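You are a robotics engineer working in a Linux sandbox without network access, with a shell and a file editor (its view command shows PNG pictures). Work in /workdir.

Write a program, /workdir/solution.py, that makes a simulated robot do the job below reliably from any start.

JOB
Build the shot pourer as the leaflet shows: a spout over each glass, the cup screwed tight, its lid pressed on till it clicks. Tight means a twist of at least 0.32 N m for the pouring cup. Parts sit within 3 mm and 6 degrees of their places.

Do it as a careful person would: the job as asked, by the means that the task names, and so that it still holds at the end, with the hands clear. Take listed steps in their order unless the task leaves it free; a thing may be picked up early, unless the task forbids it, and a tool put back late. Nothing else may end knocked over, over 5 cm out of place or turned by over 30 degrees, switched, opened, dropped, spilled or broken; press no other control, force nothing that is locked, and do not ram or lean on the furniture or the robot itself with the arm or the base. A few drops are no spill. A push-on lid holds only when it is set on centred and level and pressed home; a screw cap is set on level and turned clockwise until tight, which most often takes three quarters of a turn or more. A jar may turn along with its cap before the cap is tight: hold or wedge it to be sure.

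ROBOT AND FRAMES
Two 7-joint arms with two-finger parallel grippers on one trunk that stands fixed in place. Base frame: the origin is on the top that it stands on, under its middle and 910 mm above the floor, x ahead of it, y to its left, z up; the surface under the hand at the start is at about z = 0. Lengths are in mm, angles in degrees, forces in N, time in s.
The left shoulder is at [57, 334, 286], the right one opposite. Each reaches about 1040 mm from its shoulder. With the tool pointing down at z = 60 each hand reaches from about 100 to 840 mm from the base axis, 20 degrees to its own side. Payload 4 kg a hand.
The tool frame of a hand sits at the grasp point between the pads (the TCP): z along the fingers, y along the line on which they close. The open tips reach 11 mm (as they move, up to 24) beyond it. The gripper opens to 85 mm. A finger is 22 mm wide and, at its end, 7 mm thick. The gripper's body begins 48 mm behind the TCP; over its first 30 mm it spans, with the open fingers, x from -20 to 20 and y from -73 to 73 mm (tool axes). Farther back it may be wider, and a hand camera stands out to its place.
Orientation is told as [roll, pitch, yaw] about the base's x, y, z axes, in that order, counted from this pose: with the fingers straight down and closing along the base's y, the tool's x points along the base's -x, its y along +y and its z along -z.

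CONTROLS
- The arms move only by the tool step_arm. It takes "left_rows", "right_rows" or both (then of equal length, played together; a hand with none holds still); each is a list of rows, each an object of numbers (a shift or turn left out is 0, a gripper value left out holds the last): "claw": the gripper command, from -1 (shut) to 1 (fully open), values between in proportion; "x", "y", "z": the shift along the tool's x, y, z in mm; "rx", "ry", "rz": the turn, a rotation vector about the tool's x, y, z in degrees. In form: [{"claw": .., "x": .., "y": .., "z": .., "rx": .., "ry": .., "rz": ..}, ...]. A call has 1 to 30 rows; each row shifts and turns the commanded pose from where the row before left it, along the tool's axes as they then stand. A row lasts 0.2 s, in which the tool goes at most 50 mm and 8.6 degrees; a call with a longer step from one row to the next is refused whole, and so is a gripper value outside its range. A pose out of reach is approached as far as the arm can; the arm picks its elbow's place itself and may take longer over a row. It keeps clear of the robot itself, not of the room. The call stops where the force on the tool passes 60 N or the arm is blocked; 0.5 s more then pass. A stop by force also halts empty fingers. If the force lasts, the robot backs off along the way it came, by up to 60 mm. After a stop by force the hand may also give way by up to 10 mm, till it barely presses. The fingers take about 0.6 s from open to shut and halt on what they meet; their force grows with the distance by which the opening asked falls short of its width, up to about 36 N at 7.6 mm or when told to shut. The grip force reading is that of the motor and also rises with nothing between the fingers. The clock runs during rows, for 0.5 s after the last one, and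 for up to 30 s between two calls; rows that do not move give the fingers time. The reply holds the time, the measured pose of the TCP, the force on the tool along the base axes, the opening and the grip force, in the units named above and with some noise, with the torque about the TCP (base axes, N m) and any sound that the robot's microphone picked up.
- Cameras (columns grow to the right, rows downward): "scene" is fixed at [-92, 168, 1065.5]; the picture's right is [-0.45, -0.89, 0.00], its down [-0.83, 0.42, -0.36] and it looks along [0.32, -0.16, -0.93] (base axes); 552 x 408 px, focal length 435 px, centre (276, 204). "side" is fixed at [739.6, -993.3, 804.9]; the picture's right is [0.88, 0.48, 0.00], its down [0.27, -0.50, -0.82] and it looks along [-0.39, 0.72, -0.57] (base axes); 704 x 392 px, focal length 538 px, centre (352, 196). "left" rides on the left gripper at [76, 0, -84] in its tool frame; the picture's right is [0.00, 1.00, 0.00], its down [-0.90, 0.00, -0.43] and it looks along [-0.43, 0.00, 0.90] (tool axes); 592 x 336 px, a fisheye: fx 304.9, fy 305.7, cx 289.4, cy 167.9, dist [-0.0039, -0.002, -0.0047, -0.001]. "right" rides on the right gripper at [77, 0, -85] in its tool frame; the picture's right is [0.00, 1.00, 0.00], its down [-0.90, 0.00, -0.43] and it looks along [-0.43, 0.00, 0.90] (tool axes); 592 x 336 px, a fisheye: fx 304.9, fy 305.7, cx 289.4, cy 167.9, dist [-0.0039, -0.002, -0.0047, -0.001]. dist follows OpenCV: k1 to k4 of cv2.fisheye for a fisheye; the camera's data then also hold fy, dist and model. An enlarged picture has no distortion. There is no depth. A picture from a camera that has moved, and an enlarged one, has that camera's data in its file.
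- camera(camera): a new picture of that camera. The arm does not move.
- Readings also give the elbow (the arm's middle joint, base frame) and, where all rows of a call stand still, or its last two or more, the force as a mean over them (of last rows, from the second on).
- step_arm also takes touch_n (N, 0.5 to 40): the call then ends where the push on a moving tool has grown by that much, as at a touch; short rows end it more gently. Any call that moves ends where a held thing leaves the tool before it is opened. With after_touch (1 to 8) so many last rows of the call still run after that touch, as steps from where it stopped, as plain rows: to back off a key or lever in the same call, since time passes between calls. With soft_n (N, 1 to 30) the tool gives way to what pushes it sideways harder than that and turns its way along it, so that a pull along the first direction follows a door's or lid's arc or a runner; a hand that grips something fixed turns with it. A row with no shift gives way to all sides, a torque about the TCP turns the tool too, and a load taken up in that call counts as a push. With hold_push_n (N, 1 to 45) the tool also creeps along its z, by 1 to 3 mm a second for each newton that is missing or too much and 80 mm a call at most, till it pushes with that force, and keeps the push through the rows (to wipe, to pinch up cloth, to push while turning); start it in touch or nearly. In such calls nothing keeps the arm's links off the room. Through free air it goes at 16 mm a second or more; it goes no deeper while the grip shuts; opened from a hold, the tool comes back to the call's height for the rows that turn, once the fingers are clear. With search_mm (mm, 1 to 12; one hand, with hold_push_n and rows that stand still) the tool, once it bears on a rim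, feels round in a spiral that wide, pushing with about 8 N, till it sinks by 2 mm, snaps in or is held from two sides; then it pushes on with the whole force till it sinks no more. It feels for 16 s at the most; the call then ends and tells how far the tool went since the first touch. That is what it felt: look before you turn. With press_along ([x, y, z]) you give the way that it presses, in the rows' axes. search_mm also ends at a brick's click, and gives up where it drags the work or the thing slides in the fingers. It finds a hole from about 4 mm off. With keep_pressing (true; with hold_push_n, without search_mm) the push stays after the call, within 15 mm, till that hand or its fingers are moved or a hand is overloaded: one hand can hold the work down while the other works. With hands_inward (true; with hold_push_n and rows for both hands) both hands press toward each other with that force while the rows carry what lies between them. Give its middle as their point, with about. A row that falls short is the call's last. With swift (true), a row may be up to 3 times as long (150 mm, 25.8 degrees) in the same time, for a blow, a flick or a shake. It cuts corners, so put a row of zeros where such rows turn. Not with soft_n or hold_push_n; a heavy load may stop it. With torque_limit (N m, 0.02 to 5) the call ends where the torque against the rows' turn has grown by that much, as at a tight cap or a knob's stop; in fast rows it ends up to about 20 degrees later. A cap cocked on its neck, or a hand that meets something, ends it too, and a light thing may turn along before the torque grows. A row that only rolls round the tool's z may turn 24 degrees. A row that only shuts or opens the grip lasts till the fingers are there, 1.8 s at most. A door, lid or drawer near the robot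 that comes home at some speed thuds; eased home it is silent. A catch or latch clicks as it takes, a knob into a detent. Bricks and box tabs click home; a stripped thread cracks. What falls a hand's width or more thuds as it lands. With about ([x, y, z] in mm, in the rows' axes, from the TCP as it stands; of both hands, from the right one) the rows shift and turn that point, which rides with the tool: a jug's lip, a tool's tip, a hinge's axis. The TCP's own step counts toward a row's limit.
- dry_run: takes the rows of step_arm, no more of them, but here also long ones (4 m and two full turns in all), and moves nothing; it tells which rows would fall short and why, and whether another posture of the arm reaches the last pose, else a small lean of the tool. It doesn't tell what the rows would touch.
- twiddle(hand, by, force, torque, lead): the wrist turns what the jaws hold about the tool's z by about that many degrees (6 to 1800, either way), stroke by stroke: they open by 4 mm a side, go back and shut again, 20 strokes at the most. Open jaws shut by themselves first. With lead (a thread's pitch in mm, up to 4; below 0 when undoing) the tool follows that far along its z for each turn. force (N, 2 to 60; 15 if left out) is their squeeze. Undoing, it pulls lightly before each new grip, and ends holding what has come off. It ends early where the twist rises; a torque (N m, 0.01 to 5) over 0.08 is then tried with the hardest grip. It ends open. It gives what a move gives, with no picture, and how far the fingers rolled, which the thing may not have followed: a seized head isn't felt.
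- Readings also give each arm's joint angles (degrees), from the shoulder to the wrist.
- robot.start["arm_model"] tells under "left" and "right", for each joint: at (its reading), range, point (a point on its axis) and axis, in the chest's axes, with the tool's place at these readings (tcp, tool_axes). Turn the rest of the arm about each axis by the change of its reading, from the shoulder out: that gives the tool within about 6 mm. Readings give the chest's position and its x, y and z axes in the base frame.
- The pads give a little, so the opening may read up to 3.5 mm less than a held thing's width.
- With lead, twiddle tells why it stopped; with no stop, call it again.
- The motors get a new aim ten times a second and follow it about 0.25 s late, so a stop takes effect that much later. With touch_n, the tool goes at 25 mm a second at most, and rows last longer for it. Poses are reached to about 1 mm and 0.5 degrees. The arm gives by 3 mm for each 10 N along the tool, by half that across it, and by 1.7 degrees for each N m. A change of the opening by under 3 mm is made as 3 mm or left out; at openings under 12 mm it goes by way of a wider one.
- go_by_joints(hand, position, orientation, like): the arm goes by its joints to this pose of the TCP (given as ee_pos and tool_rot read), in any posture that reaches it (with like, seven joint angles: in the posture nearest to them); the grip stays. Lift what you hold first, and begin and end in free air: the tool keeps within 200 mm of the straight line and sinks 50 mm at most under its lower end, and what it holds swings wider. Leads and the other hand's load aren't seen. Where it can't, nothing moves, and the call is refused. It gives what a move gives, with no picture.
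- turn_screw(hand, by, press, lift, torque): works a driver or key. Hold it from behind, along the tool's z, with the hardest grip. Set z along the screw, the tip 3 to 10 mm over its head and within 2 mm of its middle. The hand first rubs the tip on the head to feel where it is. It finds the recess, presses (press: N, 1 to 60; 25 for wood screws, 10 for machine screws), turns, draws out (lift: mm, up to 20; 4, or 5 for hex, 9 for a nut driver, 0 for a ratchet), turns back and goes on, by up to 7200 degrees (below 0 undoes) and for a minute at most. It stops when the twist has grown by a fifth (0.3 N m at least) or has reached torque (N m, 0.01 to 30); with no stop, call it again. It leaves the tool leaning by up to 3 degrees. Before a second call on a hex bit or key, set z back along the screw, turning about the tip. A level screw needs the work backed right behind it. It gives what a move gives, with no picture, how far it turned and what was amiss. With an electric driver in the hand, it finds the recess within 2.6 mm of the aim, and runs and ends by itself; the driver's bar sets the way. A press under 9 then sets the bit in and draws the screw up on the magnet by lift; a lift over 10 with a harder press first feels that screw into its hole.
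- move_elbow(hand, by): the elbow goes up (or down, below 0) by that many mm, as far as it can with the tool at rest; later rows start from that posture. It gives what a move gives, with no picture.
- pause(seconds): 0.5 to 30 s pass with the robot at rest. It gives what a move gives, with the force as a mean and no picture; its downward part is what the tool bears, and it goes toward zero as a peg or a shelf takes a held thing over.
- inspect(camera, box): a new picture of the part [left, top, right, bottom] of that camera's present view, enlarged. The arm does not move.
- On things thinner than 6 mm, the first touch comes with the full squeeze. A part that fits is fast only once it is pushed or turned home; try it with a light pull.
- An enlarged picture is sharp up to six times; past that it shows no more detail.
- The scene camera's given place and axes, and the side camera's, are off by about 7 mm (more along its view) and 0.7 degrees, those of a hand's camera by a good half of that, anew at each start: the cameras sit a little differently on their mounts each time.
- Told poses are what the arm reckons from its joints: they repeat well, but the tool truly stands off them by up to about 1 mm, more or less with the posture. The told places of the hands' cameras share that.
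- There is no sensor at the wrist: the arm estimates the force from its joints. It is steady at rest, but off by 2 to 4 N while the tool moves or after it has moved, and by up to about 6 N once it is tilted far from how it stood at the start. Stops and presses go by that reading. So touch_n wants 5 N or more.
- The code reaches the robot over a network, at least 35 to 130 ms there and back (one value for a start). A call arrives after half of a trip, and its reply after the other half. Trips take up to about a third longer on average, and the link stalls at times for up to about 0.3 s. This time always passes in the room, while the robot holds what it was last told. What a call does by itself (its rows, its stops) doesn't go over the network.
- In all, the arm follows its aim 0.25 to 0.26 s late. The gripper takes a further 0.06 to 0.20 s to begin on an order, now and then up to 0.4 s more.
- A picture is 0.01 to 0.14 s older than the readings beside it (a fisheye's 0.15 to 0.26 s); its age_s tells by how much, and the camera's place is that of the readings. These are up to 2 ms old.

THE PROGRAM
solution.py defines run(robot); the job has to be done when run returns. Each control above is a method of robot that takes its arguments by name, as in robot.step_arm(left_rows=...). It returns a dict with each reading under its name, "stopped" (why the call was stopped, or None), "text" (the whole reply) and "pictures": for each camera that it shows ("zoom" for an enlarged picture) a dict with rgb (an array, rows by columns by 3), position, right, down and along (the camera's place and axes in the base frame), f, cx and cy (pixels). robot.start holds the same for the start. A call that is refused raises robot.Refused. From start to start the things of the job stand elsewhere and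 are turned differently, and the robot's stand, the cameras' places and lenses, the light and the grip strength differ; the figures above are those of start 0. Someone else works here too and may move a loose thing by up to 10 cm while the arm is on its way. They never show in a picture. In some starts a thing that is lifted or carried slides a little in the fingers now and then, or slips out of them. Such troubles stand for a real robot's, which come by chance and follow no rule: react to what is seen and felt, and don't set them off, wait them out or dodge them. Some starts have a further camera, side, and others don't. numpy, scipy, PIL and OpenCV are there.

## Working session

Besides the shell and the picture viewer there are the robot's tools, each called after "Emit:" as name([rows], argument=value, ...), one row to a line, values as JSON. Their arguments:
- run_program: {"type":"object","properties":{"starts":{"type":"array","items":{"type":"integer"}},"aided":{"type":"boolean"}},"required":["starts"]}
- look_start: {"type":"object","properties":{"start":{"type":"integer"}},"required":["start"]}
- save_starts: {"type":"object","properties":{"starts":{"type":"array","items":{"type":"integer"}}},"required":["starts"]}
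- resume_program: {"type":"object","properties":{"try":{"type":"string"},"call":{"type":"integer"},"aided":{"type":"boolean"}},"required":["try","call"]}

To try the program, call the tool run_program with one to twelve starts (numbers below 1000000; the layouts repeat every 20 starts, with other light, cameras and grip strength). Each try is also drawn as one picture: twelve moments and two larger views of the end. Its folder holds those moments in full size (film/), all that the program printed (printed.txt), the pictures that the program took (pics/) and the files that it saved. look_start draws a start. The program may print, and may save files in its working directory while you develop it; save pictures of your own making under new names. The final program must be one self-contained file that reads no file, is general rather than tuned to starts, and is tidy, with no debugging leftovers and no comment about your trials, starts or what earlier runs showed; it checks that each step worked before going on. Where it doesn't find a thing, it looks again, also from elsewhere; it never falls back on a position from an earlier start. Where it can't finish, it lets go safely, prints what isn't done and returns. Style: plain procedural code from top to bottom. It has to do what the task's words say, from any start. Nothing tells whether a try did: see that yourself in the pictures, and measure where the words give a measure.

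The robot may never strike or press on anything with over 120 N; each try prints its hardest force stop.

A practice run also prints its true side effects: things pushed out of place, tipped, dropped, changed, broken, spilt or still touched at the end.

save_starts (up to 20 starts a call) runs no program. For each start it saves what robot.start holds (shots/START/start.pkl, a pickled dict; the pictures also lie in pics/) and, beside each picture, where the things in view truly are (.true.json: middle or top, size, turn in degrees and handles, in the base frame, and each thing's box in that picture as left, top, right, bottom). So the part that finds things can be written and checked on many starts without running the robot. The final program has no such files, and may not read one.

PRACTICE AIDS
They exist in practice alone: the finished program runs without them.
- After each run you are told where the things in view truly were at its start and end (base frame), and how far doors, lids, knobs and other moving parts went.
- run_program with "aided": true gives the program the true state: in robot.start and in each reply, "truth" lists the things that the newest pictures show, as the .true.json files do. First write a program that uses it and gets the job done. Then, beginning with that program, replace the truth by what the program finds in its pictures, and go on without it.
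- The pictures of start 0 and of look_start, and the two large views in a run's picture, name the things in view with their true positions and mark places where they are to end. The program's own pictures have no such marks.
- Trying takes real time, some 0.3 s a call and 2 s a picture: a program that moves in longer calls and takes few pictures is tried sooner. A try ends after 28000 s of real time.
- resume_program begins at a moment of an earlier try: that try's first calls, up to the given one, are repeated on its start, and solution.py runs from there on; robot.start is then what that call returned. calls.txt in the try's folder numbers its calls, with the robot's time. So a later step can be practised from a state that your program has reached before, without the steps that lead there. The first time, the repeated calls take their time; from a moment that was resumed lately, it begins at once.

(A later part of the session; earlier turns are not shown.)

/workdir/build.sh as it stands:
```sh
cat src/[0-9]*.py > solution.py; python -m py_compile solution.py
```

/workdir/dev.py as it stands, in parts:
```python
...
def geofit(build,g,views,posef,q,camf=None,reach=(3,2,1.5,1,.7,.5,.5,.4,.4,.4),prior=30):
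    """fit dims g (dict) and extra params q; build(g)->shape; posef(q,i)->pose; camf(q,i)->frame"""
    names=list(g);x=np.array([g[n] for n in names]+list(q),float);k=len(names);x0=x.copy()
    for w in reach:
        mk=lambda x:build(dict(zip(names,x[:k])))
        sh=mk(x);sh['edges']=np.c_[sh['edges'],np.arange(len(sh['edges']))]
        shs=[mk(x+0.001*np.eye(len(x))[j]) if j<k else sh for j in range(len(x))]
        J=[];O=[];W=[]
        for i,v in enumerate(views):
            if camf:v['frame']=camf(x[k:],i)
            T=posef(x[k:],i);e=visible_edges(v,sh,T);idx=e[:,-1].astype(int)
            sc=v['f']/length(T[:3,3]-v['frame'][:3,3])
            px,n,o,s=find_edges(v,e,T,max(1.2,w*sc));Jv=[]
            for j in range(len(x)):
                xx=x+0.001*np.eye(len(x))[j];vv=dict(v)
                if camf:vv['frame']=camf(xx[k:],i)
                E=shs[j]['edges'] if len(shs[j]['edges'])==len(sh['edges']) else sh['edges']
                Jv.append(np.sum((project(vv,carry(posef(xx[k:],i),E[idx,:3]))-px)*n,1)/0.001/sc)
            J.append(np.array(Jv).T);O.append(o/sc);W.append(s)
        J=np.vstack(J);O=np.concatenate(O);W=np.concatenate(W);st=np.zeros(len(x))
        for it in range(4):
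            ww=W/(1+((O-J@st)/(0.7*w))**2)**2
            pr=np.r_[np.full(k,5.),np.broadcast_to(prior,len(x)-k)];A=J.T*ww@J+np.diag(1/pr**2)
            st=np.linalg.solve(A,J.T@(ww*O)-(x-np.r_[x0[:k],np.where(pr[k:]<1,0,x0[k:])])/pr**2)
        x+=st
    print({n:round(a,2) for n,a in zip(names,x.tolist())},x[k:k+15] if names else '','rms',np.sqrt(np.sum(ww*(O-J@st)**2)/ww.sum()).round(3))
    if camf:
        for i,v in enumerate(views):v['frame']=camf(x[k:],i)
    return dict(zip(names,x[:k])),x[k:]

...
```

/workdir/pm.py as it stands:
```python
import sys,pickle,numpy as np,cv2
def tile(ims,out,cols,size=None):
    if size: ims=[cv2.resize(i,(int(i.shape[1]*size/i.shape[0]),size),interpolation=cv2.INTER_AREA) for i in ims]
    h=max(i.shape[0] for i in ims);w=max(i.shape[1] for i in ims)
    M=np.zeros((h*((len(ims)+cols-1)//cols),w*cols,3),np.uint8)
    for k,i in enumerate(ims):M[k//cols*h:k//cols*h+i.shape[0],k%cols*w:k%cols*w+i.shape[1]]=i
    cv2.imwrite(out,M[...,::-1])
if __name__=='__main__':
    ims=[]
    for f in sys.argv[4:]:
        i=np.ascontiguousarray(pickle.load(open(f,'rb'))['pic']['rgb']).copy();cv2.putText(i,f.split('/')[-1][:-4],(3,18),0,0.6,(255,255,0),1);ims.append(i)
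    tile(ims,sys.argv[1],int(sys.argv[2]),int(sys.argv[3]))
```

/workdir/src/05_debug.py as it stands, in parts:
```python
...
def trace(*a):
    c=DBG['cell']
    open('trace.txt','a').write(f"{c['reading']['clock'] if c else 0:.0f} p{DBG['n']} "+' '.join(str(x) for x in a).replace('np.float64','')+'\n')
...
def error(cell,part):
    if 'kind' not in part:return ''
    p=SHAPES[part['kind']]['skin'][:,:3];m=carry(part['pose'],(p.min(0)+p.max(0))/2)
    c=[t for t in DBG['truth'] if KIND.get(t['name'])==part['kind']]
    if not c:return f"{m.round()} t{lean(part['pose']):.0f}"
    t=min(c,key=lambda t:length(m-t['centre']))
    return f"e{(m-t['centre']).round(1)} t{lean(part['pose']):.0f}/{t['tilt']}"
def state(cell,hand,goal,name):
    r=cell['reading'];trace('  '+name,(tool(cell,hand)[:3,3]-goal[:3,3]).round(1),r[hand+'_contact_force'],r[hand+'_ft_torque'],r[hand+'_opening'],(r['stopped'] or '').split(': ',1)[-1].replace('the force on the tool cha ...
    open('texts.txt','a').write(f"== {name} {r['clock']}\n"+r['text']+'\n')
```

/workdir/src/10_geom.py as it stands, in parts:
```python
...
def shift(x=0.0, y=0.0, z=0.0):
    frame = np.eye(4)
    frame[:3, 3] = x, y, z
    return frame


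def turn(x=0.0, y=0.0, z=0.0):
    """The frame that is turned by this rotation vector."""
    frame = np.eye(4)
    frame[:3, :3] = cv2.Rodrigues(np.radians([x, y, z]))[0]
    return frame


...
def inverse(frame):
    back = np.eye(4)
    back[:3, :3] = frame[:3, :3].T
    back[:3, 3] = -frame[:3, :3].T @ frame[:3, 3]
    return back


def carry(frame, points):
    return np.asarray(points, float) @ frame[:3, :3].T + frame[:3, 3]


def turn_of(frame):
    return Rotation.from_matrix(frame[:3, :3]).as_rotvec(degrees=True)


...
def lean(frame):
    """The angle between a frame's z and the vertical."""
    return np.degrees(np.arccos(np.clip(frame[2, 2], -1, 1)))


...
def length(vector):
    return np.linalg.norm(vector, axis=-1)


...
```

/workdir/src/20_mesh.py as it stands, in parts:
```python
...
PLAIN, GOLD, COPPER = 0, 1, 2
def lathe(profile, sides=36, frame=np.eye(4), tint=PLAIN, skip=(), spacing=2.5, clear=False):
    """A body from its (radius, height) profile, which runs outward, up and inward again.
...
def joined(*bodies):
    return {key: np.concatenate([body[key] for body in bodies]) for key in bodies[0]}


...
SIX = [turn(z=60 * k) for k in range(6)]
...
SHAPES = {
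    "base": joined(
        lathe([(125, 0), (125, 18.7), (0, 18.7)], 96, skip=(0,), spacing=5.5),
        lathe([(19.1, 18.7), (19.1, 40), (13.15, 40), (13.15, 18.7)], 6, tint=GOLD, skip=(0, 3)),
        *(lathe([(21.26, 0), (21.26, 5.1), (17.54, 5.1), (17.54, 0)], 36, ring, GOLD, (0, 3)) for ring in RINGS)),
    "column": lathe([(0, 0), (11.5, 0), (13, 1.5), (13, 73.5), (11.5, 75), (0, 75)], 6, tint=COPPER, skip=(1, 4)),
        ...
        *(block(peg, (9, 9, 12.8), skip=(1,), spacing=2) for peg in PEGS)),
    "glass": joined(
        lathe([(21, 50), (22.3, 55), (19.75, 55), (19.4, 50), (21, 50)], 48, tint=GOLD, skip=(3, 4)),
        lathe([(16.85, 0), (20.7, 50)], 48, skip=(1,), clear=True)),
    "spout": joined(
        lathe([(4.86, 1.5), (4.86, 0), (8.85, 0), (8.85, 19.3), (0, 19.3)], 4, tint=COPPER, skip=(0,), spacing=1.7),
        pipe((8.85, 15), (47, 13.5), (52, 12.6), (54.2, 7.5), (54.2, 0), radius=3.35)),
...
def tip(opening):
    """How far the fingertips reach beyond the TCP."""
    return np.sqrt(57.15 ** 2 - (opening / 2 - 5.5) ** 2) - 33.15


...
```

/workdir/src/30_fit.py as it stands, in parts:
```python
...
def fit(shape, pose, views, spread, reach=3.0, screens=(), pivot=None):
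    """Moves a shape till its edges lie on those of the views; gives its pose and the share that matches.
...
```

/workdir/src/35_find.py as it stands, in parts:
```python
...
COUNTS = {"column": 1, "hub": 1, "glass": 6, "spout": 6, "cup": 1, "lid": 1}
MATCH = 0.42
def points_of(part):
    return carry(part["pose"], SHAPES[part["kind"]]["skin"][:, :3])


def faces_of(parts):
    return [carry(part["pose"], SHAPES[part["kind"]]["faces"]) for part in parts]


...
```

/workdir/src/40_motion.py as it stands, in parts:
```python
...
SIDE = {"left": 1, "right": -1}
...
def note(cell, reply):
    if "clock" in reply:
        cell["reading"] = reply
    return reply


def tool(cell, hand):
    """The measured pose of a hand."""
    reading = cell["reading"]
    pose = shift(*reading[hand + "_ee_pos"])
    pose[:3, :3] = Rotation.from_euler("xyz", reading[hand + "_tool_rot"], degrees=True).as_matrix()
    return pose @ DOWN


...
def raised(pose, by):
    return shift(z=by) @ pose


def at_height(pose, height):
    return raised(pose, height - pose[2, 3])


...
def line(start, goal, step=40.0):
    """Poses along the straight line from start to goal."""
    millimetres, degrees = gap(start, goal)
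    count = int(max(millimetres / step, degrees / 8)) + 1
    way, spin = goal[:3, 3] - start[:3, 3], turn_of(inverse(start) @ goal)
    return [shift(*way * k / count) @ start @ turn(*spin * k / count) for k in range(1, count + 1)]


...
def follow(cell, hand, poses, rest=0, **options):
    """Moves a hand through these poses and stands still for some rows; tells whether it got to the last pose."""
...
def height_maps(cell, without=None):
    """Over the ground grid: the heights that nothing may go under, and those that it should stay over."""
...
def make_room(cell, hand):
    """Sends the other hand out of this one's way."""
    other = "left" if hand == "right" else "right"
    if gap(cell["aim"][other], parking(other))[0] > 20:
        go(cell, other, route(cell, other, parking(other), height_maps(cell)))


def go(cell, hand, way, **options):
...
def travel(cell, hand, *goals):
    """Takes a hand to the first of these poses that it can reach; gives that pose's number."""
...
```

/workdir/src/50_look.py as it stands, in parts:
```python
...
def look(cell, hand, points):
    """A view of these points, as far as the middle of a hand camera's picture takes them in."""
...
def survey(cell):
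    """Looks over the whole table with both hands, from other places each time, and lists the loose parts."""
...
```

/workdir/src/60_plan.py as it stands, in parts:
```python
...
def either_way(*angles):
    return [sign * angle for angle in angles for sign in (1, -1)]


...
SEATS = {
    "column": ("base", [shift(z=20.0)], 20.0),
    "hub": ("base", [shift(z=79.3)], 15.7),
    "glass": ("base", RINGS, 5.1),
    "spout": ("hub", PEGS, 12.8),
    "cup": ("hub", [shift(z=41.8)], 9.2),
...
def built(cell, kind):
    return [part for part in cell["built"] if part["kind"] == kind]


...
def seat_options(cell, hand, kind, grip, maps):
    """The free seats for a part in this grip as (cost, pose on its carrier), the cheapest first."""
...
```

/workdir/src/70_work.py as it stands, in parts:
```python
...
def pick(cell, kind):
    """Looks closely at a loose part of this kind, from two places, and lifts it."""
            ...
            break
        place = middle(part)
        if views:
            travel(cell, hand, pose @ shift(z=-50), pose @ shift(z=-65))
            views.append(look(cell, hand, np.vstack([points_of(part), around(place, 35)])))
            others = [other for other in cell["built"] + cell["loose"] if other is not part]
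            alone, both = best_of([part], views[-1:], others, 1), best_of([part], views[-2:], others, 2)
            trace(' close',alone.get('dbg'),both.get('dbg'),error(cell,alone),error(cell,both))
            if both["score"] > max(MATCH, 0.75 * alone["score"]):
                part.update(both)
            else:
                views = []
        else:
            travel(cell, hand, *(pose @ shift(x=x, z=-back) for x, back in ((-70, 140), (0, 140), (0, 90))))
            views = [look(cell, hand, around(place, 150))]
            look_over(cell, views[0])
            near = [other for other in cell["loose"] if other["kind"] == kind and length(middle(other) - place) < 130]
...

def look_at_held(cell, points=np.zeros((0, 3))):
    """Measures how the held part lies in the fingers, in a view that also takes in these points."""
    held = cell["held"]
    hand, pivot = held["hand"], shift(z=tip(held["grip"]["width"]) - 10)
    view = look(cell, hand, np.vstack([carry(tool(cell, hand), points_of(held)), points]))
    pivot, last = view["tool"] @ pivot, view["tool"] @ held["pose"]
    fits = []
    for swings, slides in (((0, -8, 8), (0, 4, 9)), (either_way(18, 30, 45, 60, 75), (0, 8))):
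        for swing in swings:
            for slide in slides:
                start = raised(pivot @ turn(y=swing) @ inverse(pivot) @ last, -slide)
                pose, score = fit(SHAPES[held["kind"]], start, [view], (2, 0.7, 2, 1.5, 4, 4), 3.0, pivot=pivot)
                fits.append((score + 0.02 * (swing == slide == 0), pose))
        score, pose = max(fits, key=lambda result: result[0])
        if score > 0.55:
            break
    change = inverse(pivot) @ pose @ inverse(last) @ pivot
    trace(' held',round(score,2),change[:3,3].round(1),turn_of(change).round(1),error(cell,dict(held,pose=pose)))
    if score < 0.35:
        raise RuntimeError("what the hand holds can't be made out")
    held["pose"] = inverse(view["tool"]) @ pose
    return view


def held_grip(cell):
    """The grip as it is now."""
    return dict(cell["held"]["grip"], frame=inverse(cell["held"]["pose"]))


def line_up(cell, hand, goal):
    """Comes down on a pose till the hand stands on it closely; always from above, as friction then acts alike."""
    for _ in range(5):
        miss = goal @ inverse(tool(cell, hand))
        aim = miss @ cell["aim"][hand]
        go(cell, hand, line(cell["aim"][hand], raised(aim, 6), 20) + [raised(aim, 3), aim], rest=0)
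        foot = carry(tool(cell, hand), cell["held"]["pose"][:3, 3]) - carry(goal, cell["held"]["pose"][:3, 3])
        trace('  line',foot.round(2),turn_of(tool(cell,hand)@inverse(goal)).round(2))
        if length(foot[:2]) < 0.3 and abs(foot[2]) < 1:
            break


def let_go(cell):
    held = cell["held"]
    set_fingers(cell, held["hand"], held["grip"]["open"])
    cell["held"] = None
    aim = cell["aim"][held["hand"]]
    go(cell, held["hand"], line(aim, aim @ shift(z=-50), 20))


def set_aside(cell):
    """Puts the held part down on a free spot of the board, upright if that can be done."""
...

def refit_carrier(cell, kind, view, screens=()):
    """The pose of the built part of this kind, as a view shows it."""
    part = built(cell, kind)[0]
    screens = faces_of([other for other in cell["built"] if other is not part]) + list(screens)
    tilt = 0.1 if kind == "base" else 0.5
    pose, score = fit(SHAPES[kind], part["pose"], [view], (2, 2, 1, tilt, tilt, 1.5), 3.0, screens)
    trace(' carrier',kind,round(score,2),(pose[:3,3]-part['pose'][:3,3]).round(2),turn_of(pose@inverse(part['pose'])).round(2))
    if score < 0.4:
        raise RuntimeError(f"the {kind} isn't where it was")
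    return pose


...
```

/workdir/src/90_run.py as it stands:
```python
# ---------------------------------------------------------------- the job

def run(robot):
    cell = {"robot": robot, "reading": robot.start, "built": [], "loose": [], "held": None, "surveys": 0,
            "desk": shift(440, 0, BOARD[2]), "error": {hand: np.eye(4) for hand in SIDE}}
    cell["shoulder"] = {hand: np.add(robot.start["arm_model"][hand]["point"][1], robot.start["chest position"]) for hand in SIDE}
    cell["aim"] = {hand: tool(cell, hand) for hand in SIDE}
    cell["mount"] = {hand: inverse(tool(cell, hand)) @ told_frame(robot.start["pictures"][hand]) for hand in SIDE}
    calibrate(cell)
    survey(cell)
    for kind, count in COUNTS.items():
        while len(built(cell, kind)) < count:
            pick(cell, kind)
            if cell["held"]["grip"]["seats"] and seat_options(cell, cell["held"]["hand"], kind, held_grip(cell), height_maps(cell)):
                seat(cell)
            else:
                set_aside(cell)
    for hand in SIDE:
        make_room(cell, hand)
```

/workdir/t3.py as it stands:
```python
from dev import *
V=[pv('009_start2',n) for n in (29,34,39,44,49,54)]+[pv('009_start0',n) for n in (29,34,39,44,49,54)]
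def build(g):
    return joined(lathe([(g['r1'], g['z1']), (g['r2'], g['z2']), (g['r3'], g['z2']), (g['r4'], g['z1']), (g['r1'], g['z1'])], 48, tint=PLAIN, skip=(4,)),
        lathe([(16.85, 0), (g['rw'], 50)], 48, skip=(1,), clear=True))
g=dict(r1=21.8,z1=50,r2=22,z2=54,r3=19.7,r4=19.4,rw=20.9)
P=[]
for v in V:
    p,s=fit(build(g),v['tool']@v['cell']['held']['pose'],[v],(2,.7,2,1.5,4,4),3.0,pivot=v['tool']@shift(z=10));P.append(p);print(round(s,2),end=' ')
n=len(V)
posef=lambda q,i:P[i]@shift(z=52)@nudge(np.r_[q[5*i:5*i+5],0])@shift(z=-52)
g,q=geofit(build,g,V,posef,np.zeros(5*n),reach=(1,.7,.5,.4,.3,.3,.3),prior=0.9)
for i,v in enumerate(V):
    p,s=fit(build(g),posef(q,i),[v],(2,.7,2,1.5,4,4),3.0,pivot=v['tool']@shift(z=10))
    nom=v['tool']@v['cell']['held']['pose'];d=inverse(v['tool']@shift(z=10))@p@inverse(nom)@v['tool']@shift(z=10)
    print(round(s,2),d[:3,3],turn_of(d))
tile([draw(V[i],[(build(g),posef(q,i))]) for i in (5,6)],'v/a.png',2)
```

View /workdir/v/a.png

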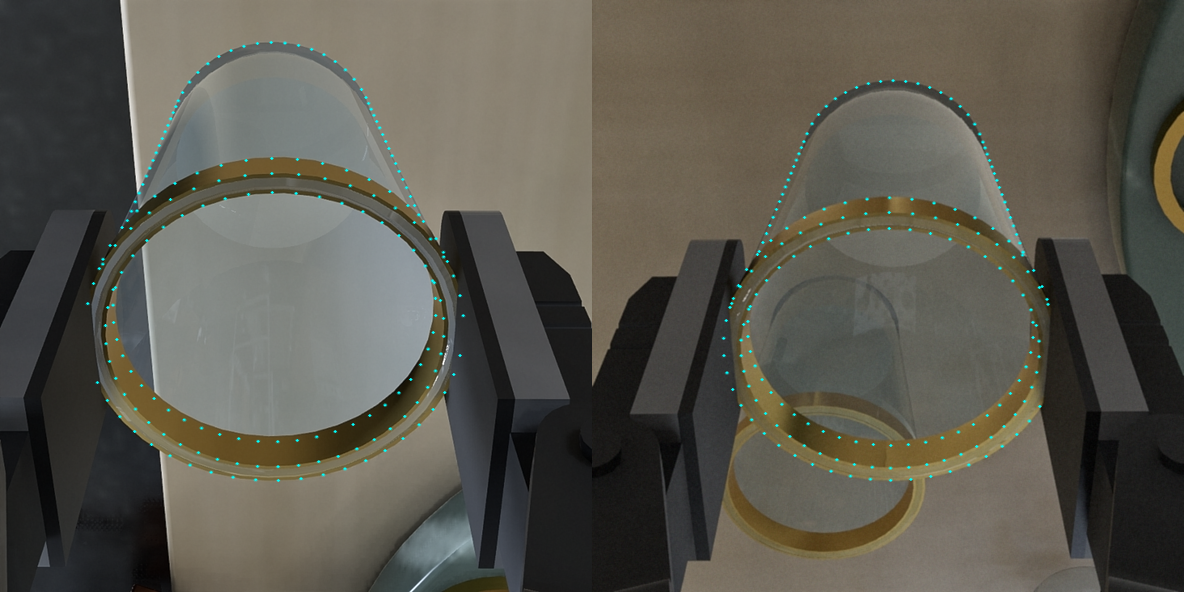

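```bash
cd /workdir && sed -i 's/g=dict(r1=21.8,z1=50,r2=22,z2=54,r3=19.7,r4=19.4,rw=20.9)/g=dict(r1=21.6,z1=49.2,r2=22,z2=54.3,r3=19.7,r4=19.2,rw=20.9)/; s/reach=(1,.7,.5,.4,.3,.3,.3),prior=0.9/reach=(1,1,1,.7,.7,.5,.5,.4,.3,.3,.3,.3),prior=1.01/; s/for i in (5,6)/for i in (9,11)/' t3.py && python t3.py
```

```text
0.88 0.89 0.87 0.9 0.91 0.91 0.88 0.88 0.87 0.83 0.88 0.78 {'r1': 21.63, 'z1': 49.26, 'r2': 21.99, 'z2': 54.29, 'r3': 19.69, 'r4': 19.19, 'rw': 20.89} [ 0.01  0.01  0.    0.   -0.   -0.    0.01 -0.   -0.    0.    0.01  0.01  0.02  0.   -0.01] rms 0.105
0.88 [-0.58 -0.24 -1.15] [-0.03 -0.46  0.07]
0.89 [ 0.05 -0.25 -0.7 ] [ 0.64 -0.53 -0.  ]
0.87 [ 0.46 -0.23 -0.94] [-0.11 -0.55  0.  ]
0.9 [-1.01 -0.31 -1.08] [-0.15 -0.45  0.05]
0.92 [-0.78 -0.28 -1.1 ] [ 0.08 -0.29 -0.09]
0.92 [-1.22 -0.36 -1.51] [ 1.69  0.15 -0.07]
0.89 [-0.5   0.78 -1.45] [-0.47 -0.11  0.07]
0.89 [-0.22  0.75 -1.1 ] [ 0.18 -0.02  0.03]
0.88 [ 0.16  0.72 -1.17] [ 0.44 -0.14  0.08]
0.9 [-0.03  0.72 -0.58] [ 0.08 -0.33 -0.01]
0.89 [ 0.11  0.76 -0.86] [-0.15 -0.21  0.07]
0.79 [-1.01  0.21  0.16] [-1.19 -1.93 -0.14]
```

View /workdir/v/a.png

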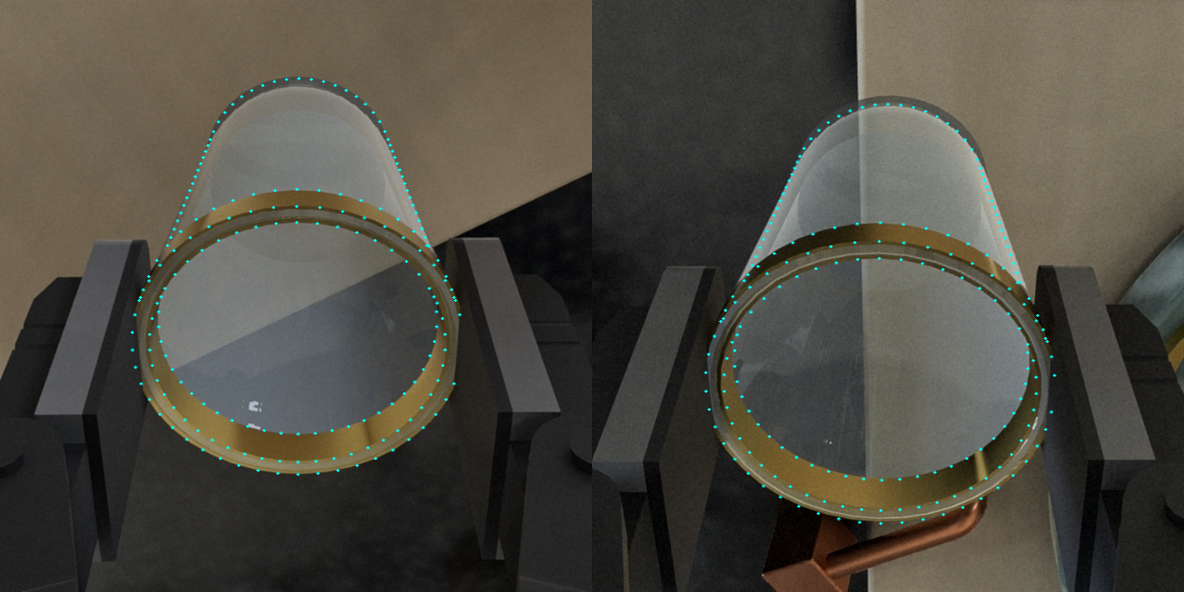

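```bash
cd /workdir && python - <<'E'
s=open('dev.py').read()
s=s.replace("sh=mk(x);sh['edges']=np.c_[sh['edges'],np.arange(len(sh['edges']))]","sh=mk(x);from scipy.spatial import cKDTree;tree=cKDTree(sh['edges'][:,:6])")
s=s.replace("idx=e[:,-1].astype(int)","idx=tree.query(e[:,:6])[1]")
open('dev.py','w').write(s)
s=open('t3.py').read()
s=s.replace("lathe([(16.85, 0), (g['rw'], 50)], 48, skip=(1,), clear=True))","lathe([(16.85, 0), (g['rw'], 50)], 48, skip=(1,), clear=True),lathe([(g['ri'], 0), (g['ri'], 1.5)], 48, skip=(1,), clear=True))")
s=s.replace("rw=20.9)","rw=20.9,ri=14.9)")
open('t3.py','w').write(s)
E
python t3.py
```

```text
0.84 0.86 0.84 0.86 0.89 0.88 0.86 0.84 0.84 0.87 0.85 0.84 {'r1': 21.59, 'z1': 49.29, 'r2': 21.81, 'z2': 54.42, 'r3': 19.82, 'r4': 19.26, 'rw': 21.34, 'ri': 15.28} [ 0.02  0.   -0.15  0.08  0.11 -0.09 -0.04 -0.01  0.07 -0.01 -0.02 -0.13  0.1   0.22 -0.05] rms 0.079
0.91 [-0.57 -0.23 -1.01] [-0.   -0.55  0.08]
0.88 [-0.1  -0.25 -0.61] [ 0.65 -0.39 -0.09]
0.87 [ 0.54 -0.22 -0.98] [-0.1  -0.67  0.05]
0.89 [-0.9  -0.22 -1.11] [-0.04 -0.56  0.06]
0.92 [-0.88 -0.28 -1.05] [ 0.09 -0.21 -0.09]
0.93 [-1.23 -0.34 -1.5 ] [ 1.73  0.09 -0.1 ]
0.87 [-0.65  0.76 -1.29] [-0.48 -0.09  0.12]
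0.87 [-0.34  0.77 -1.  ] [0.2  0.08 0.04]
0.9 [ 0.17  0.74 -1.19] [ 0.48 -0.15  0.03]
0.89 [-0.21  0.71 -0.42] [ 0.19 -0.21  0.19]
0.89 [ 0.16  0.75 -0.89] [-0.15 -0.3   0.07]
0.88 [-0.01  0.12 -1.  ] [-1.47 -0.29  0.02]
```

View /workdir/v/a.png

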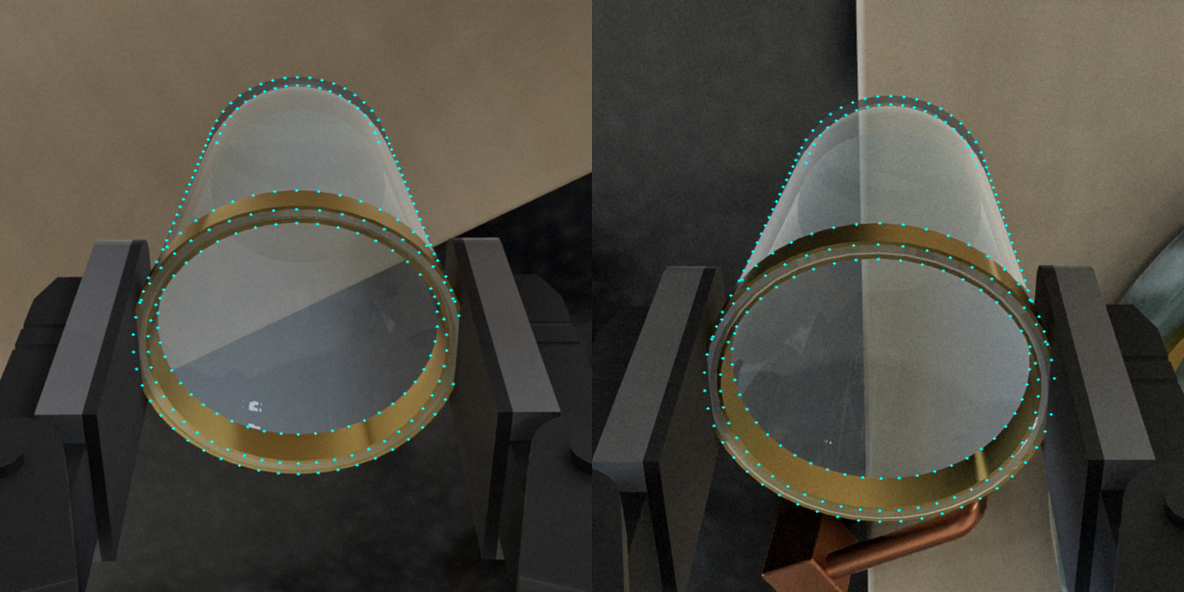

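```bash
cd /workdir && python - <<'E'
s=open('src/20_mesh.py').read()
a=s.index('    "glass": joined(');b=s.index('    "spout": joined(')
s=s[:a]+'''    "glass": joined(
        lathe([(21.6, 49.3), (21.85, 54.4), (19.8, 54.4), (19.25, 49.3), (21.6, 49.3)], 48, tint=GOLD, skip=(4,)),
        lathe([(16.85, 0), (21.3, 50)], 48, skip=(1,), clear=True),
        lathe([(15.3, 0), (15.3, 1.5)], 48, skip=(1,), clear=True)),
'''+s[b:]
open('src/20_mesh.py','w').write(s)

s=open('src/70_work.py').read()
s=s.replace('''            if both["score"] > max(MATCH, 0.75 * alone["score"]):''','''            if min(alone["score"], both["score"]) > max(MATCH, 0.75 * max(alone["score"], both["score"])):''')
a=s.index('def look_at_held');b=s.index('def held_grip')
s=s[:a]+'''def look_at_held(cell):
    """Measures how the held part lies in the fingers; it may have slid or swung in them."""
    held = cell["held"]
    hand, pivot = held["hand"], shift(z=tip(held["grip"]["width"]) - 10)
    view = look(cell, hand, carry(tool(cell, hand), points_of(held)))
    pivot, last = view["tool"] @ pivot, view["tool"] @ held["pose"]
    fits = []
    for swings, slides in (((0, -8, 8), (0, 4, 9)), (either_way(0, 18, 30, 45, 60, 75), (-6, 0, 8, 15))):
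        for swing in swings:
            for slide in slides:
                start = raised(pivot @ turn(y=swing) @ inverse(pivot) @ last, -slide)
                pose, score = fit(SHAPES[held["kind"]], start, [view], (2, 0.7, 2, 1.5, 4, 4), 3.0, pivot=pivot)
                fits.append((score + 0.03 * (swing == slide == 0), pose))
        score, pose = max(fits, key=lambda result: result[0])
        if score > 0.6:
            break
    change = inverse(pivot) @ pose @ inverse(last) @ pivot
    trace(' held',round(score,2),change[:3,3].round(1),turn_of(change).round(1),error(cell,dict(held,pose=pose)))
    if score < 0.35:
        raise RuntimeError("what the hand holds can't be made out")
    held["pose"] = inverse(view["tool"]) @ pose


def in_hand(cell):
    """The held part, with its pose in the room."""
    return dict(cell["held"], pose=tool(cell, cell["held"]["hand"]) @ cell["held"]["pose"])


'''+s[b:]
s=s.replace('''        trace('  line',foot.round(2),turn_of(tool(cell,hand)@inverse(goal)).round(2))
        if length(foot[:2]) < 0.3 and abs(foot[2]) < 1:
            break
''','''        if length(foot[:2]) < 0.35 and abs(foot[2]) < 1.3:
            break
    trace('  line',_,foot.round(2),turn_of(tool(cell,hand)@inverse(goal)).round(2))
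''')
a=s.index('def refit_carrier')
s=s[:a]+'''def carrier_pose(cell, hand, part):
    """Looks at what carries a part, which may stand in the way; gives the carrier's pose."""
    carrier = built(cell, SEATS[part["kind"]][0])[0]
    view = look(cell, hand, points_of(carrier))
    screens = faces_of([other for other in cell["built"] if other is not carrier] + [part])
    tilt = 0.1 if carrier["kind"] == "base" else 1.0
    pose, score = fit(SHAPES[carrier["kind"]], carrier["pose"], [view], (2, 2, 1, tilt, tilt, 1.5), 3.0, screens)
    trace(' carrier',round(score,2),(pose[:3,3]-carrier['pose'][:3,3]).round(1),turn_of(pose@inverse(carrier['pose'])).round(1))
    if score < 0.4:
        raise RuntimeError(f"the {carrier['kind']} isn't where it was")
    return pose


def misfit(pose, home):
    """How far a part is from its seat: sideways and upward in mm, and in degrees of tilt."""
    off = inverse(home) @ pose
    return length(off[:2, 3]), off[2, 3], lean(off)


def lower(cell, goal, force):
    """Lowers the held part to a little under its goal, or till it meets this force; gives how far it stays over."""
    hand = cell["held"]["hand"]
    aim = cell["aim"][hand]
    follow(cell, hand, line(aim, at_height(aim, goal[2, 3] - 0.3 * force), 3), touch_n=force)
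    state(cell,hand,goal,f'lower{force}')
    return tool(cell, hand)[2, 3] - goal[2, 3]


def insert(cell, place):
    """Brings the held part into a seat on its carrier; if it sticks, lifts it, looks again and feels for the seat."""
    held = cell["held"]
    kind, hand = held["kind"], held["hand"]
    depth = SEATS[kind][2]
    for attempt in range(5):
        look_at_held(cell)
        home = carrier_pose(cell, hand, in_hand(cell)) @ place
        goal = home @ inverse(held["pose"])
        go(cell, hand, line(cell["aim"][hand], raised(goal, depth + 15), 20), rest=0)
        line_up(cell, hand, raised(goal, depth + 3.5))
        short = lower(cell, goal, 6)
        if short > depth - 2.5 and attempt % 2:
            follow(cell, hand, [cell["aim"][hand]], hold_push_n=10, search_mm=3)
            state(cell,hand,goal,'search')
        elif 2 < short < depth - 2.5 and kind not in ("cup", "lid"):
            lower(cell, goal, 16)
        look_at_held(cell)
        aside, above, tilt = misfit(in_hand(cell)["pose"], home)
        trace(' in',attempt,np.round((aside,above,tilt),1))
        if aside < 2.5 and tilt < 6 and above < {"cup": 6, "lid": 6.5}.get(kind, 3):
            return goal
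        go(cell, hand, line(cell["aim"][hand], raised(goal, depth + 22), 10))
    raise RuntimeError("it won't go into its seat")


def seat(cell):
    """Sets the held part on a free seat, makes it fast, and checks how it sits once it is let go."""
    held = cell["held"]
    kind, hand = held["kind"], held["hand"]
    carrier, _, depth = SEATS[kind]
    options = [pose for _, pose in seat_options(cell, hand, kind, held_grip(cell), height_maps(cell))[:8]]
    back = {"hub": 55, "cup": 60, "lid": 30, "column": 10}.get(kind, 0)
    hovers = [raised(built(cell, carrier)[0]["pose"] @ pose @ inverse(held["pose"]), depth + 22) @ shift(-back) for pose in options]
    place = options[travel(cell, hand, *hovers)]
    goal = insert(cell, place)
    if kind == "cup":
        screw(cell, hand, goal)
    if kind == "lid":
        for force in (15, 25, 35, 45):
            follow(cell, hand, [cell["aim"][hand]], rest=7, hold_push_n=force)
            state(cell,hand,goal,f'press{force}')
        follow(cell, hand, [raised(cell["aim"][hand], 15)], rest=2)
        state(cell,hand,goal,'back')
    part = {"kind": kind, "pose": in_hand(cell)["pose"], "score": 1}
    let_go(cell)
    home = carrier_pose(cell, hand, part) @ place
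    view = look(cell, hand, carry(home, SHAPES[kind]["skin"][:, :3]))
    starts = [home] + [raised(home @ side, 3) @ turn(y=10) @ inverse(side) for side in SIX]
    fits = [fit(SHAPES[kind], start, [view], (2, 2, 2, 3, 3, 3), 3.0, faces_of(cell["built"])) for start in starts]
    pose, score = max(fits, key=lambda result: result[1] + 0.03 * (result is fits[0]))
    aside, above, tilt = misfit(pose, home)
    trace(' SEATED',kind,round(score,2),np.round((aside,above,tilt),1),error(cell,dict(part,pose=pose)))
    if score < 0.4 or aside > 2.5 or above > 3 or tilt > 6:
        cell["loose"].append(dict(part, pose=pose))
    else:
        cell["built"].append(dict(part, pose=built(cell, carrier)[0]["pose"] @ place @ inverse(home) @ pose))


def screw(cell, hand, goal):
    for _ in range(3):
        reply = note(cell, cell["robot"].twiddle(hand=hand, by=360, force=30, torque=0.45, lead=2.0))
        cell["aim"][hand] = tool(cell, hand)
        state(cell,hand,goal,'twiddle')
        if reply["stopped"]:
            break


'''
open('src/70_work.py','w').write(s)

s=open('src/90_run.py').read()
s=s.replace('''def run(robot):''','''def recover(cell):
    """After a mishap: lifts the hands clear, puts down what is still held, and looks over the table again."""
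    for hand in SIDE:
        held = cell["held"]
        if held and held["hand"] == hand and cell["reading"][hand + "_opening"] < 8:
            cell["held"] = None
        aim = cell["aim"][hand] = tool(cell, hand)
        if aim[2, 3] < 250:
            follow(cell, hand, line(aim, raised(aim, 50), 15), rest=2)
    if cell["held"]:
        set_aside(cell)
    survey(cell)


def run(robot):''')
a=s.index('    for kind, count in COUNTS')
s=s[:a]+'''    mishaps, shaken = 0, False
    for kind, count in COUNTS.items():
        while len(built(cell, kind)) < count and mishaps < 8:
            try:
                if shaken:
                    recover(cell)
                shaken = False
                pick(cell, kind)
                if cell["held"]["grip"]["seats"] and seat_options(cell, cell["held"]["hand"], kind, held_grip(cell), height_maps(cell)):
                    seat(cell)
                else:
                    set_aside(cell)
            except (RuntimeError, robot.Refused) as trouble:
                trace('MISHAP',kind,trouble)
                mishaps, shaken = mishaps + 1, True
    for hand in SIDE:
        make_room(cell, hand)
'''
open('src/90_run.py','w').write(s)
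E
sh build.sh; cat r9.sh; cat c9.py
```

```text
export OMP_NUM_THREADS=1 OPENBLAS_NUM_THREADS=1; (python c9.py 1 3 6 7 10 > /tmp/o1 &  python c9.py 13 14 16 17 19 >/tmp/o2; wait); cat /tmp/o1 /tmp/o2
python -c "
import pickle,glob
from pm import tile
tile([i for f in sorted(glob.glob('/tmp/bad*.pkl')) for i in pickle.load(open(f,'rb'))][:48],'v/a.png',8)"
from dev import *
CAL=pickle.load(open('cal_s.pkl','rb'))
for s in map(int,sys.argv[1:]):
    V,truth=survey_views(s);b=[t for t in truth if t['name']=='marble base'][0]
    for v in V:v['frame']=v['told']@CAL[s][v['hand']]
    B=shift(b['centre'][0],b['centre'][1],9)@turn(z=b['yaw']);t=time.time()
    desk,sc=fit(DESK,shift(B[0,3]+103,B[1,3],9),V,(30,30,.01,.01,.01,3),25)
    LOG.clear();F=recognise(V,desk,[dict(kind='base',pose=B)],1);o=f'{s}: desk {desk[:2,3]} {sc:.2f} t={time.time()-t:.0f} n={sum(n for _,n in LOG)}\n'
    for tr in truth:
        k=KIND[tr['name']]
        if k=='base':continue
        c=[f for f in F if f['kind']==k and length(mid(k,f['pose'])[:2]-tr['centre'][:2])<20]
        if not c:o+=f" MISSING {k}{tr['centre']}";continue
        f=c[0];F=[x for x in F if x is not f];e=length(mid(k,f['pose'])-tr['centre'])
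        o+=f" {k[:2]}{f['score']*100:.0f}"+(f"(e{e:.0f},t{lean(f['pose']):.0f}/{tr['tilt']})" if e>6 or abs(lean(f['pose'])-tr['tilt'])>12 else '')
    print(o);print('   extra',[(f['kind'],round(float(f['score']),2),middle(f).round().tolist(),int(lean(f['pose']))) for f in F],'rej',sorted([(round(float(b['score']),2),b['kind']) for b,n in LOG if b['score']<=MATCH])[::-1][:2])
    ims=[]
    for tr in truth:
        k=KIND[tr['name']]
        if k=='base':continue
        c=[b for b,n in LOG if length(middle(b)[:2]-tr['centre'][:2])<25]
        f=max(c,key=lambda b:b['score']) if c else None
        if f and f['kind']==k and f['score']>0.6 and length(mid(k,f['pose'])-tr['centre'])<6 and abs(lean(f['pose'])-tr['tilt'])<12:continue
        p=f or dict(kind=k,pose=shift(*tr['centre'][:2],9))
        v=V[np.argmin([length(v['frame'][:3,3]-middle(p))/(share_shown(v,p)+.01) for v in V])]
        im=draw(v,[(SHAPES[f['kind']],f['pose'])] if f else [],3);c=(project(v,np.array(tr['centre']))*3).astype(int)
        im=cv2.getRectSubPix(im,(400,400),tuple(map(float,c)));im=cv2.resize(im,(250,250),interpolation=cv2.INTER_AREA)
        cv2.putText(im,f"{s} "+(f"{f['kind']} {f['dbg']} t{lean(f['pose']):.0f}" if f else '-'),(3,14),0,0.5,(255,255,0),1);ims.append(im)
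    pickle.dump(ims,open(f'/tmp/bad{s}.pkl','wb'))
```

Emit:
run_program(starts=[0,2,5], aided=true)

```text
start 0: the program crashed; ended at 830 s after 659 calls; force stops 0; side effects: none; picture: runs/010_start0/film.png
truly, at the start (base frame, mm): marble base middle [339.0, 20.0, 29.0], turned -90.0 degrees; walnut column middle [530.0, 349.0, 47.0], turned 139.0 degrees; brass hub middle [304.0, 395.0, 35.0], turned -90.0 degrees; shot glass middle [172.0, 137.0, 37.0], turned 107.0 degrees; copper spout middle [169.0, 0.0, 15.0], turned 31.0 degrees; shot glass middle [279.0, 211.0, 37.0], turned 107.0 degrees; copper spout middle [290.0, -376.0, 19.0], turned -40.0 degrees; shot glass middle [407.0, 406.0, 37.0], turned -109.0 degrees; copper spout middle [179.0, -156.0, 19.0], turned -51.0 degrees; shot glass middle [533.0, 287.0, 37.0], turned -101.0 degrees; copper spout middle [194.0, -317.0, 19.0], turned 101.0 degrees; shot glass middle [355.0, 196.0, 37.0], turned -79.0 degrees; copper spout middle [294.0, -205.0, 19.0], turned -157.0 degrees; shot glass middle [455.0, 282.0, 37.0], turned -156.0 degrees; copper spout middle [368.0, -375.0, 19.0], turned -123.0 degrees; pouring cup middle [430.0, -196.0, 57.0], turned 82.0 degrees
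truly, at the end (base frame, mm): marble base middle [340.0, 20.0, 29.0], turned -90.0 degrees; walnut column middle [340.0, 20.0, 66.0], turned 150.0 degrees; brass hub middle [340.0, 19.0, 113.0], turned -90.0 degrees; shot glass middle [254.0, 70.0, 57.0], turned 168.0 degrees; copper spout middle [400.0, -14.0, 116.0], turned -30.0 degrees; shot glass middle [340.0, 119.0, 57.0], turned -73.0 degrees; copper spout middle [291.0, -278.0, 19.0], turned -45.0 degrees; shot glass middle [255.0, -29.0, 57.0], turned 132.0 degrees; copper spout middle [281.0, -15.0, 117.0], turned -150.0 degrees; shot glass middle [340.0, -78.0, 57.0], turned -88.0 degrees; copper spout middle [339.0, 88.0, 117.0], turned 90.0 degrees; shot glass middle [424.0, 70.0, 57.0], turned 8.0 degrees; copper spout middle [399.0, 54.0, 117.0], turned 30.0 degrees; shot glass middle [425.0, -29.0, 57.0], turned 144.0 degrees; copper spout middle [341.0, -49.0, 117.0], turned -90.0 degrees; pouring cup middle [430.0, -196.0, 57.0], turned 82.0 degrees
Traceback (most recent call last):
  File "solution.py", line 1274, in run
    make_room(cell, hand)
    ~~~~~~~~~^^^^^^^^^^^^
  File "solution.py", line 727, in make_room
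    go(cell, other, route(cell, other, parking(other), height_maps(cell)))
    ~~^^^^^^^^^^^^^^^^^^^^^^^^^^^^^^^^^^^^^^^^^^^^^^^^^^^^^^^^^^^^^^^^^^^^
  File "solution.py", line 737, in go
    raise RuntimeError(f"the {hand} hand did not get where it was sent ({cell['reading'].get('stopped')})")
RuntimeError: the left hand did not get where it was sent (None)

start 2: the program ran to its end; ended at 1083 s after 818 calls; force stops 0; side effects: none; picture: runs/010_start2/film.png
truly, at the start (base frame, mm): marble base middle [339.0, 20.0, 29.0], turned -90.0 degrees; walnut column middle [512.0, 305.0, 47.0], turned 77.0 degrees; brass hub middle [298.0, 413.0, 35.0], turned 83.0 degrees; shot glass middle [198.0, 235.0, 37.0], turned 32.0 degrees; copper spout middle [135.0, 58.0, 15.0], turned 163.0 degrees; shot glass middle [99.0, 155.0, 28.0], turned -39.0 degrees; copper spout middle [161.0, -184.0, 15.0], turned 63.0 degrees; shot glass middle [315.0, 212.0, 37.0], turned -13.0 degrees; copper spout middle [276.0, -281.0, 19.0], turned 122.0 degrees; shot glass middle [453.0, 346.0, 37.0], turned 167.0 degrees; copper spout middle [204.0, -282.0, 19.0], turned 56.0 degrees; shot glass middle [374.0, 301.0, 37.0], turned -1.0 degrees; copper spout middle [510.0, -294.0, 19.0], turned -2.0 degrees; shot glass middle [493.0, 412.0, 37.0], turned -81.0 degrees; copper spout middle [342.0, -261.0, 19.0], turned 85.0 degrees; pouring cup middle [450.0, -205.0, 57.0], turned -90.0 degrees
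truly, at the end (base frame, mm): marble base middle [339.0, 20.0, 29.0], turned -90.0 degrees; walnut column middle [340.0, 20.0, 67.0], turned 90.0 degrees; brass hub middle [261.0, 330.0, 35.0], turned 84.0 degrees; shot glass middle [198.0, 235.0, 37.0], turned 32.0 degrees; copper spout middle [135.0, 58.0, 15.0], turned 163.0 degrees; shot glass middle [99.0, 155.0, 28.0], turned -39.0 degrees; copper spout middle [161.0, -184.0, 15.0], turned 63.0 degrees; shot glass middle [315.0, 212.0, 37.0], turned -13.0 degrees; copper spout middle [276.0, -281.0, 19.0], turned 122.0 degrees; shot glass middle [453.0, 346.0, 37.0], turned 167.0 degrees; copper spout middle [204.0, -282.0, 19.0], turned 56.0 degrees; shot glass middle [374.0, 301.0, 37.0], turned -1.0 degrees; copper spout middle [510.0, -294.0, 19.0], turned -2.0 degrees; shot glass middle [493.0, 412.0, 37.0], turned -81.0 degrees; copper spout middle [342.0, -261.0, 19.0], turned 85.0 degrees; pouring cup middle [450.0, -205.0, 57.0], turned -90.0 degrees

start 5: the program ran to its end; ended at 1215 s after 1069 calls; force stops 0; side effects: none; picture: runs/010_start5/film.png
truly, at the start (base frame, mm): marble base middle [339.0, 20.0, 29.0], turned -90.0 degrees; walnut column middle [440.0, 457.0, 47.0], turned -70.0 degrees; brass hub middle [304.0, 395.0, 35.0], turned -90.0 degrees; shot glass middle [179.0, 284.0, 37.0], turned -67.0 degrees; copper spout middle [177.0, -207.0, 19.0], turned 76.0 degrees; shot glass middle [96.0, 22.0, 28.0], turned -174.0 degrees; copper spout middle [260.0, -166.0, 19.0], turned -176.0 degrees; shot glass middle [370.0, 216.0, 37.0], turned -78.0 degrees; copper spout middle [155.0, -344.0, 16.0], turned -142.0 degrees; shot glass middle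 [452.0, 210.0, 37.0], turned 159.0 degrees; copper spout middle [177.0, -26.0, 19.0], turned 65.0 degrees; shot glass middle [499.0, 327.0, 37.0], turned -53.0 degrees; copper spout middle [312.0, -247.0, 19.0], turned 162.0 degrees; shot glass middle [397.0, 294.0, 37.0], turned 77.0 degrees; copper spout middle [456.0, -163.0, 19.0], turned 35.0 degrees; pouring cup middle [535.0, -313.0, 57.0], turned -95.0 degrees
truly, at the end (base frame, mm): marble base middle [340.0, 20.0, 29.0], turned -90.0 degrees; walnut column middle [340.0, 20.0, 66.0], turned -90.0 degrees; brass hub middle [339.0, 20.0, 113.0], turned -90.0 degrees; shot glass middle [179.0, 284.0, 37.0], turned -67.0 degrees; copper spout middle [177.0, -208.0, 19.0], turned 76.0 degrees; shot glass middle [339.0, 118.0, 57.0], turned -85.0 degrees; copper spout middle [260.0, -166.0, 19.0], turned -176.0 degrees; shot glass middle [424.0, -28.0, 57.0], turned 42.0 degrees; copper spout middle [155.0, -344.0, 16.0], turned -142.0 degrees; shot glass middle [424.0, 69.0, 57.0], turned -66.0 degrees; copper spout middle [177.0, -26.0, 19.0], turned 65.0 degrees; shot glass middle [340.0, -78.0, 57.0], turned -115.0 degrees; copper spout middle [312.0, -247.0, 19.0], turned 162.0 degrees; shot glass middle [255.0, -29.0, 57.0], turned -102.0 degrees; copper spout middle [456.0, -163.0, 19.0], turned 35.0 degrees; pouring cup middle [535.0, -313.0, 57.0], turned -95.0 degrees
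```

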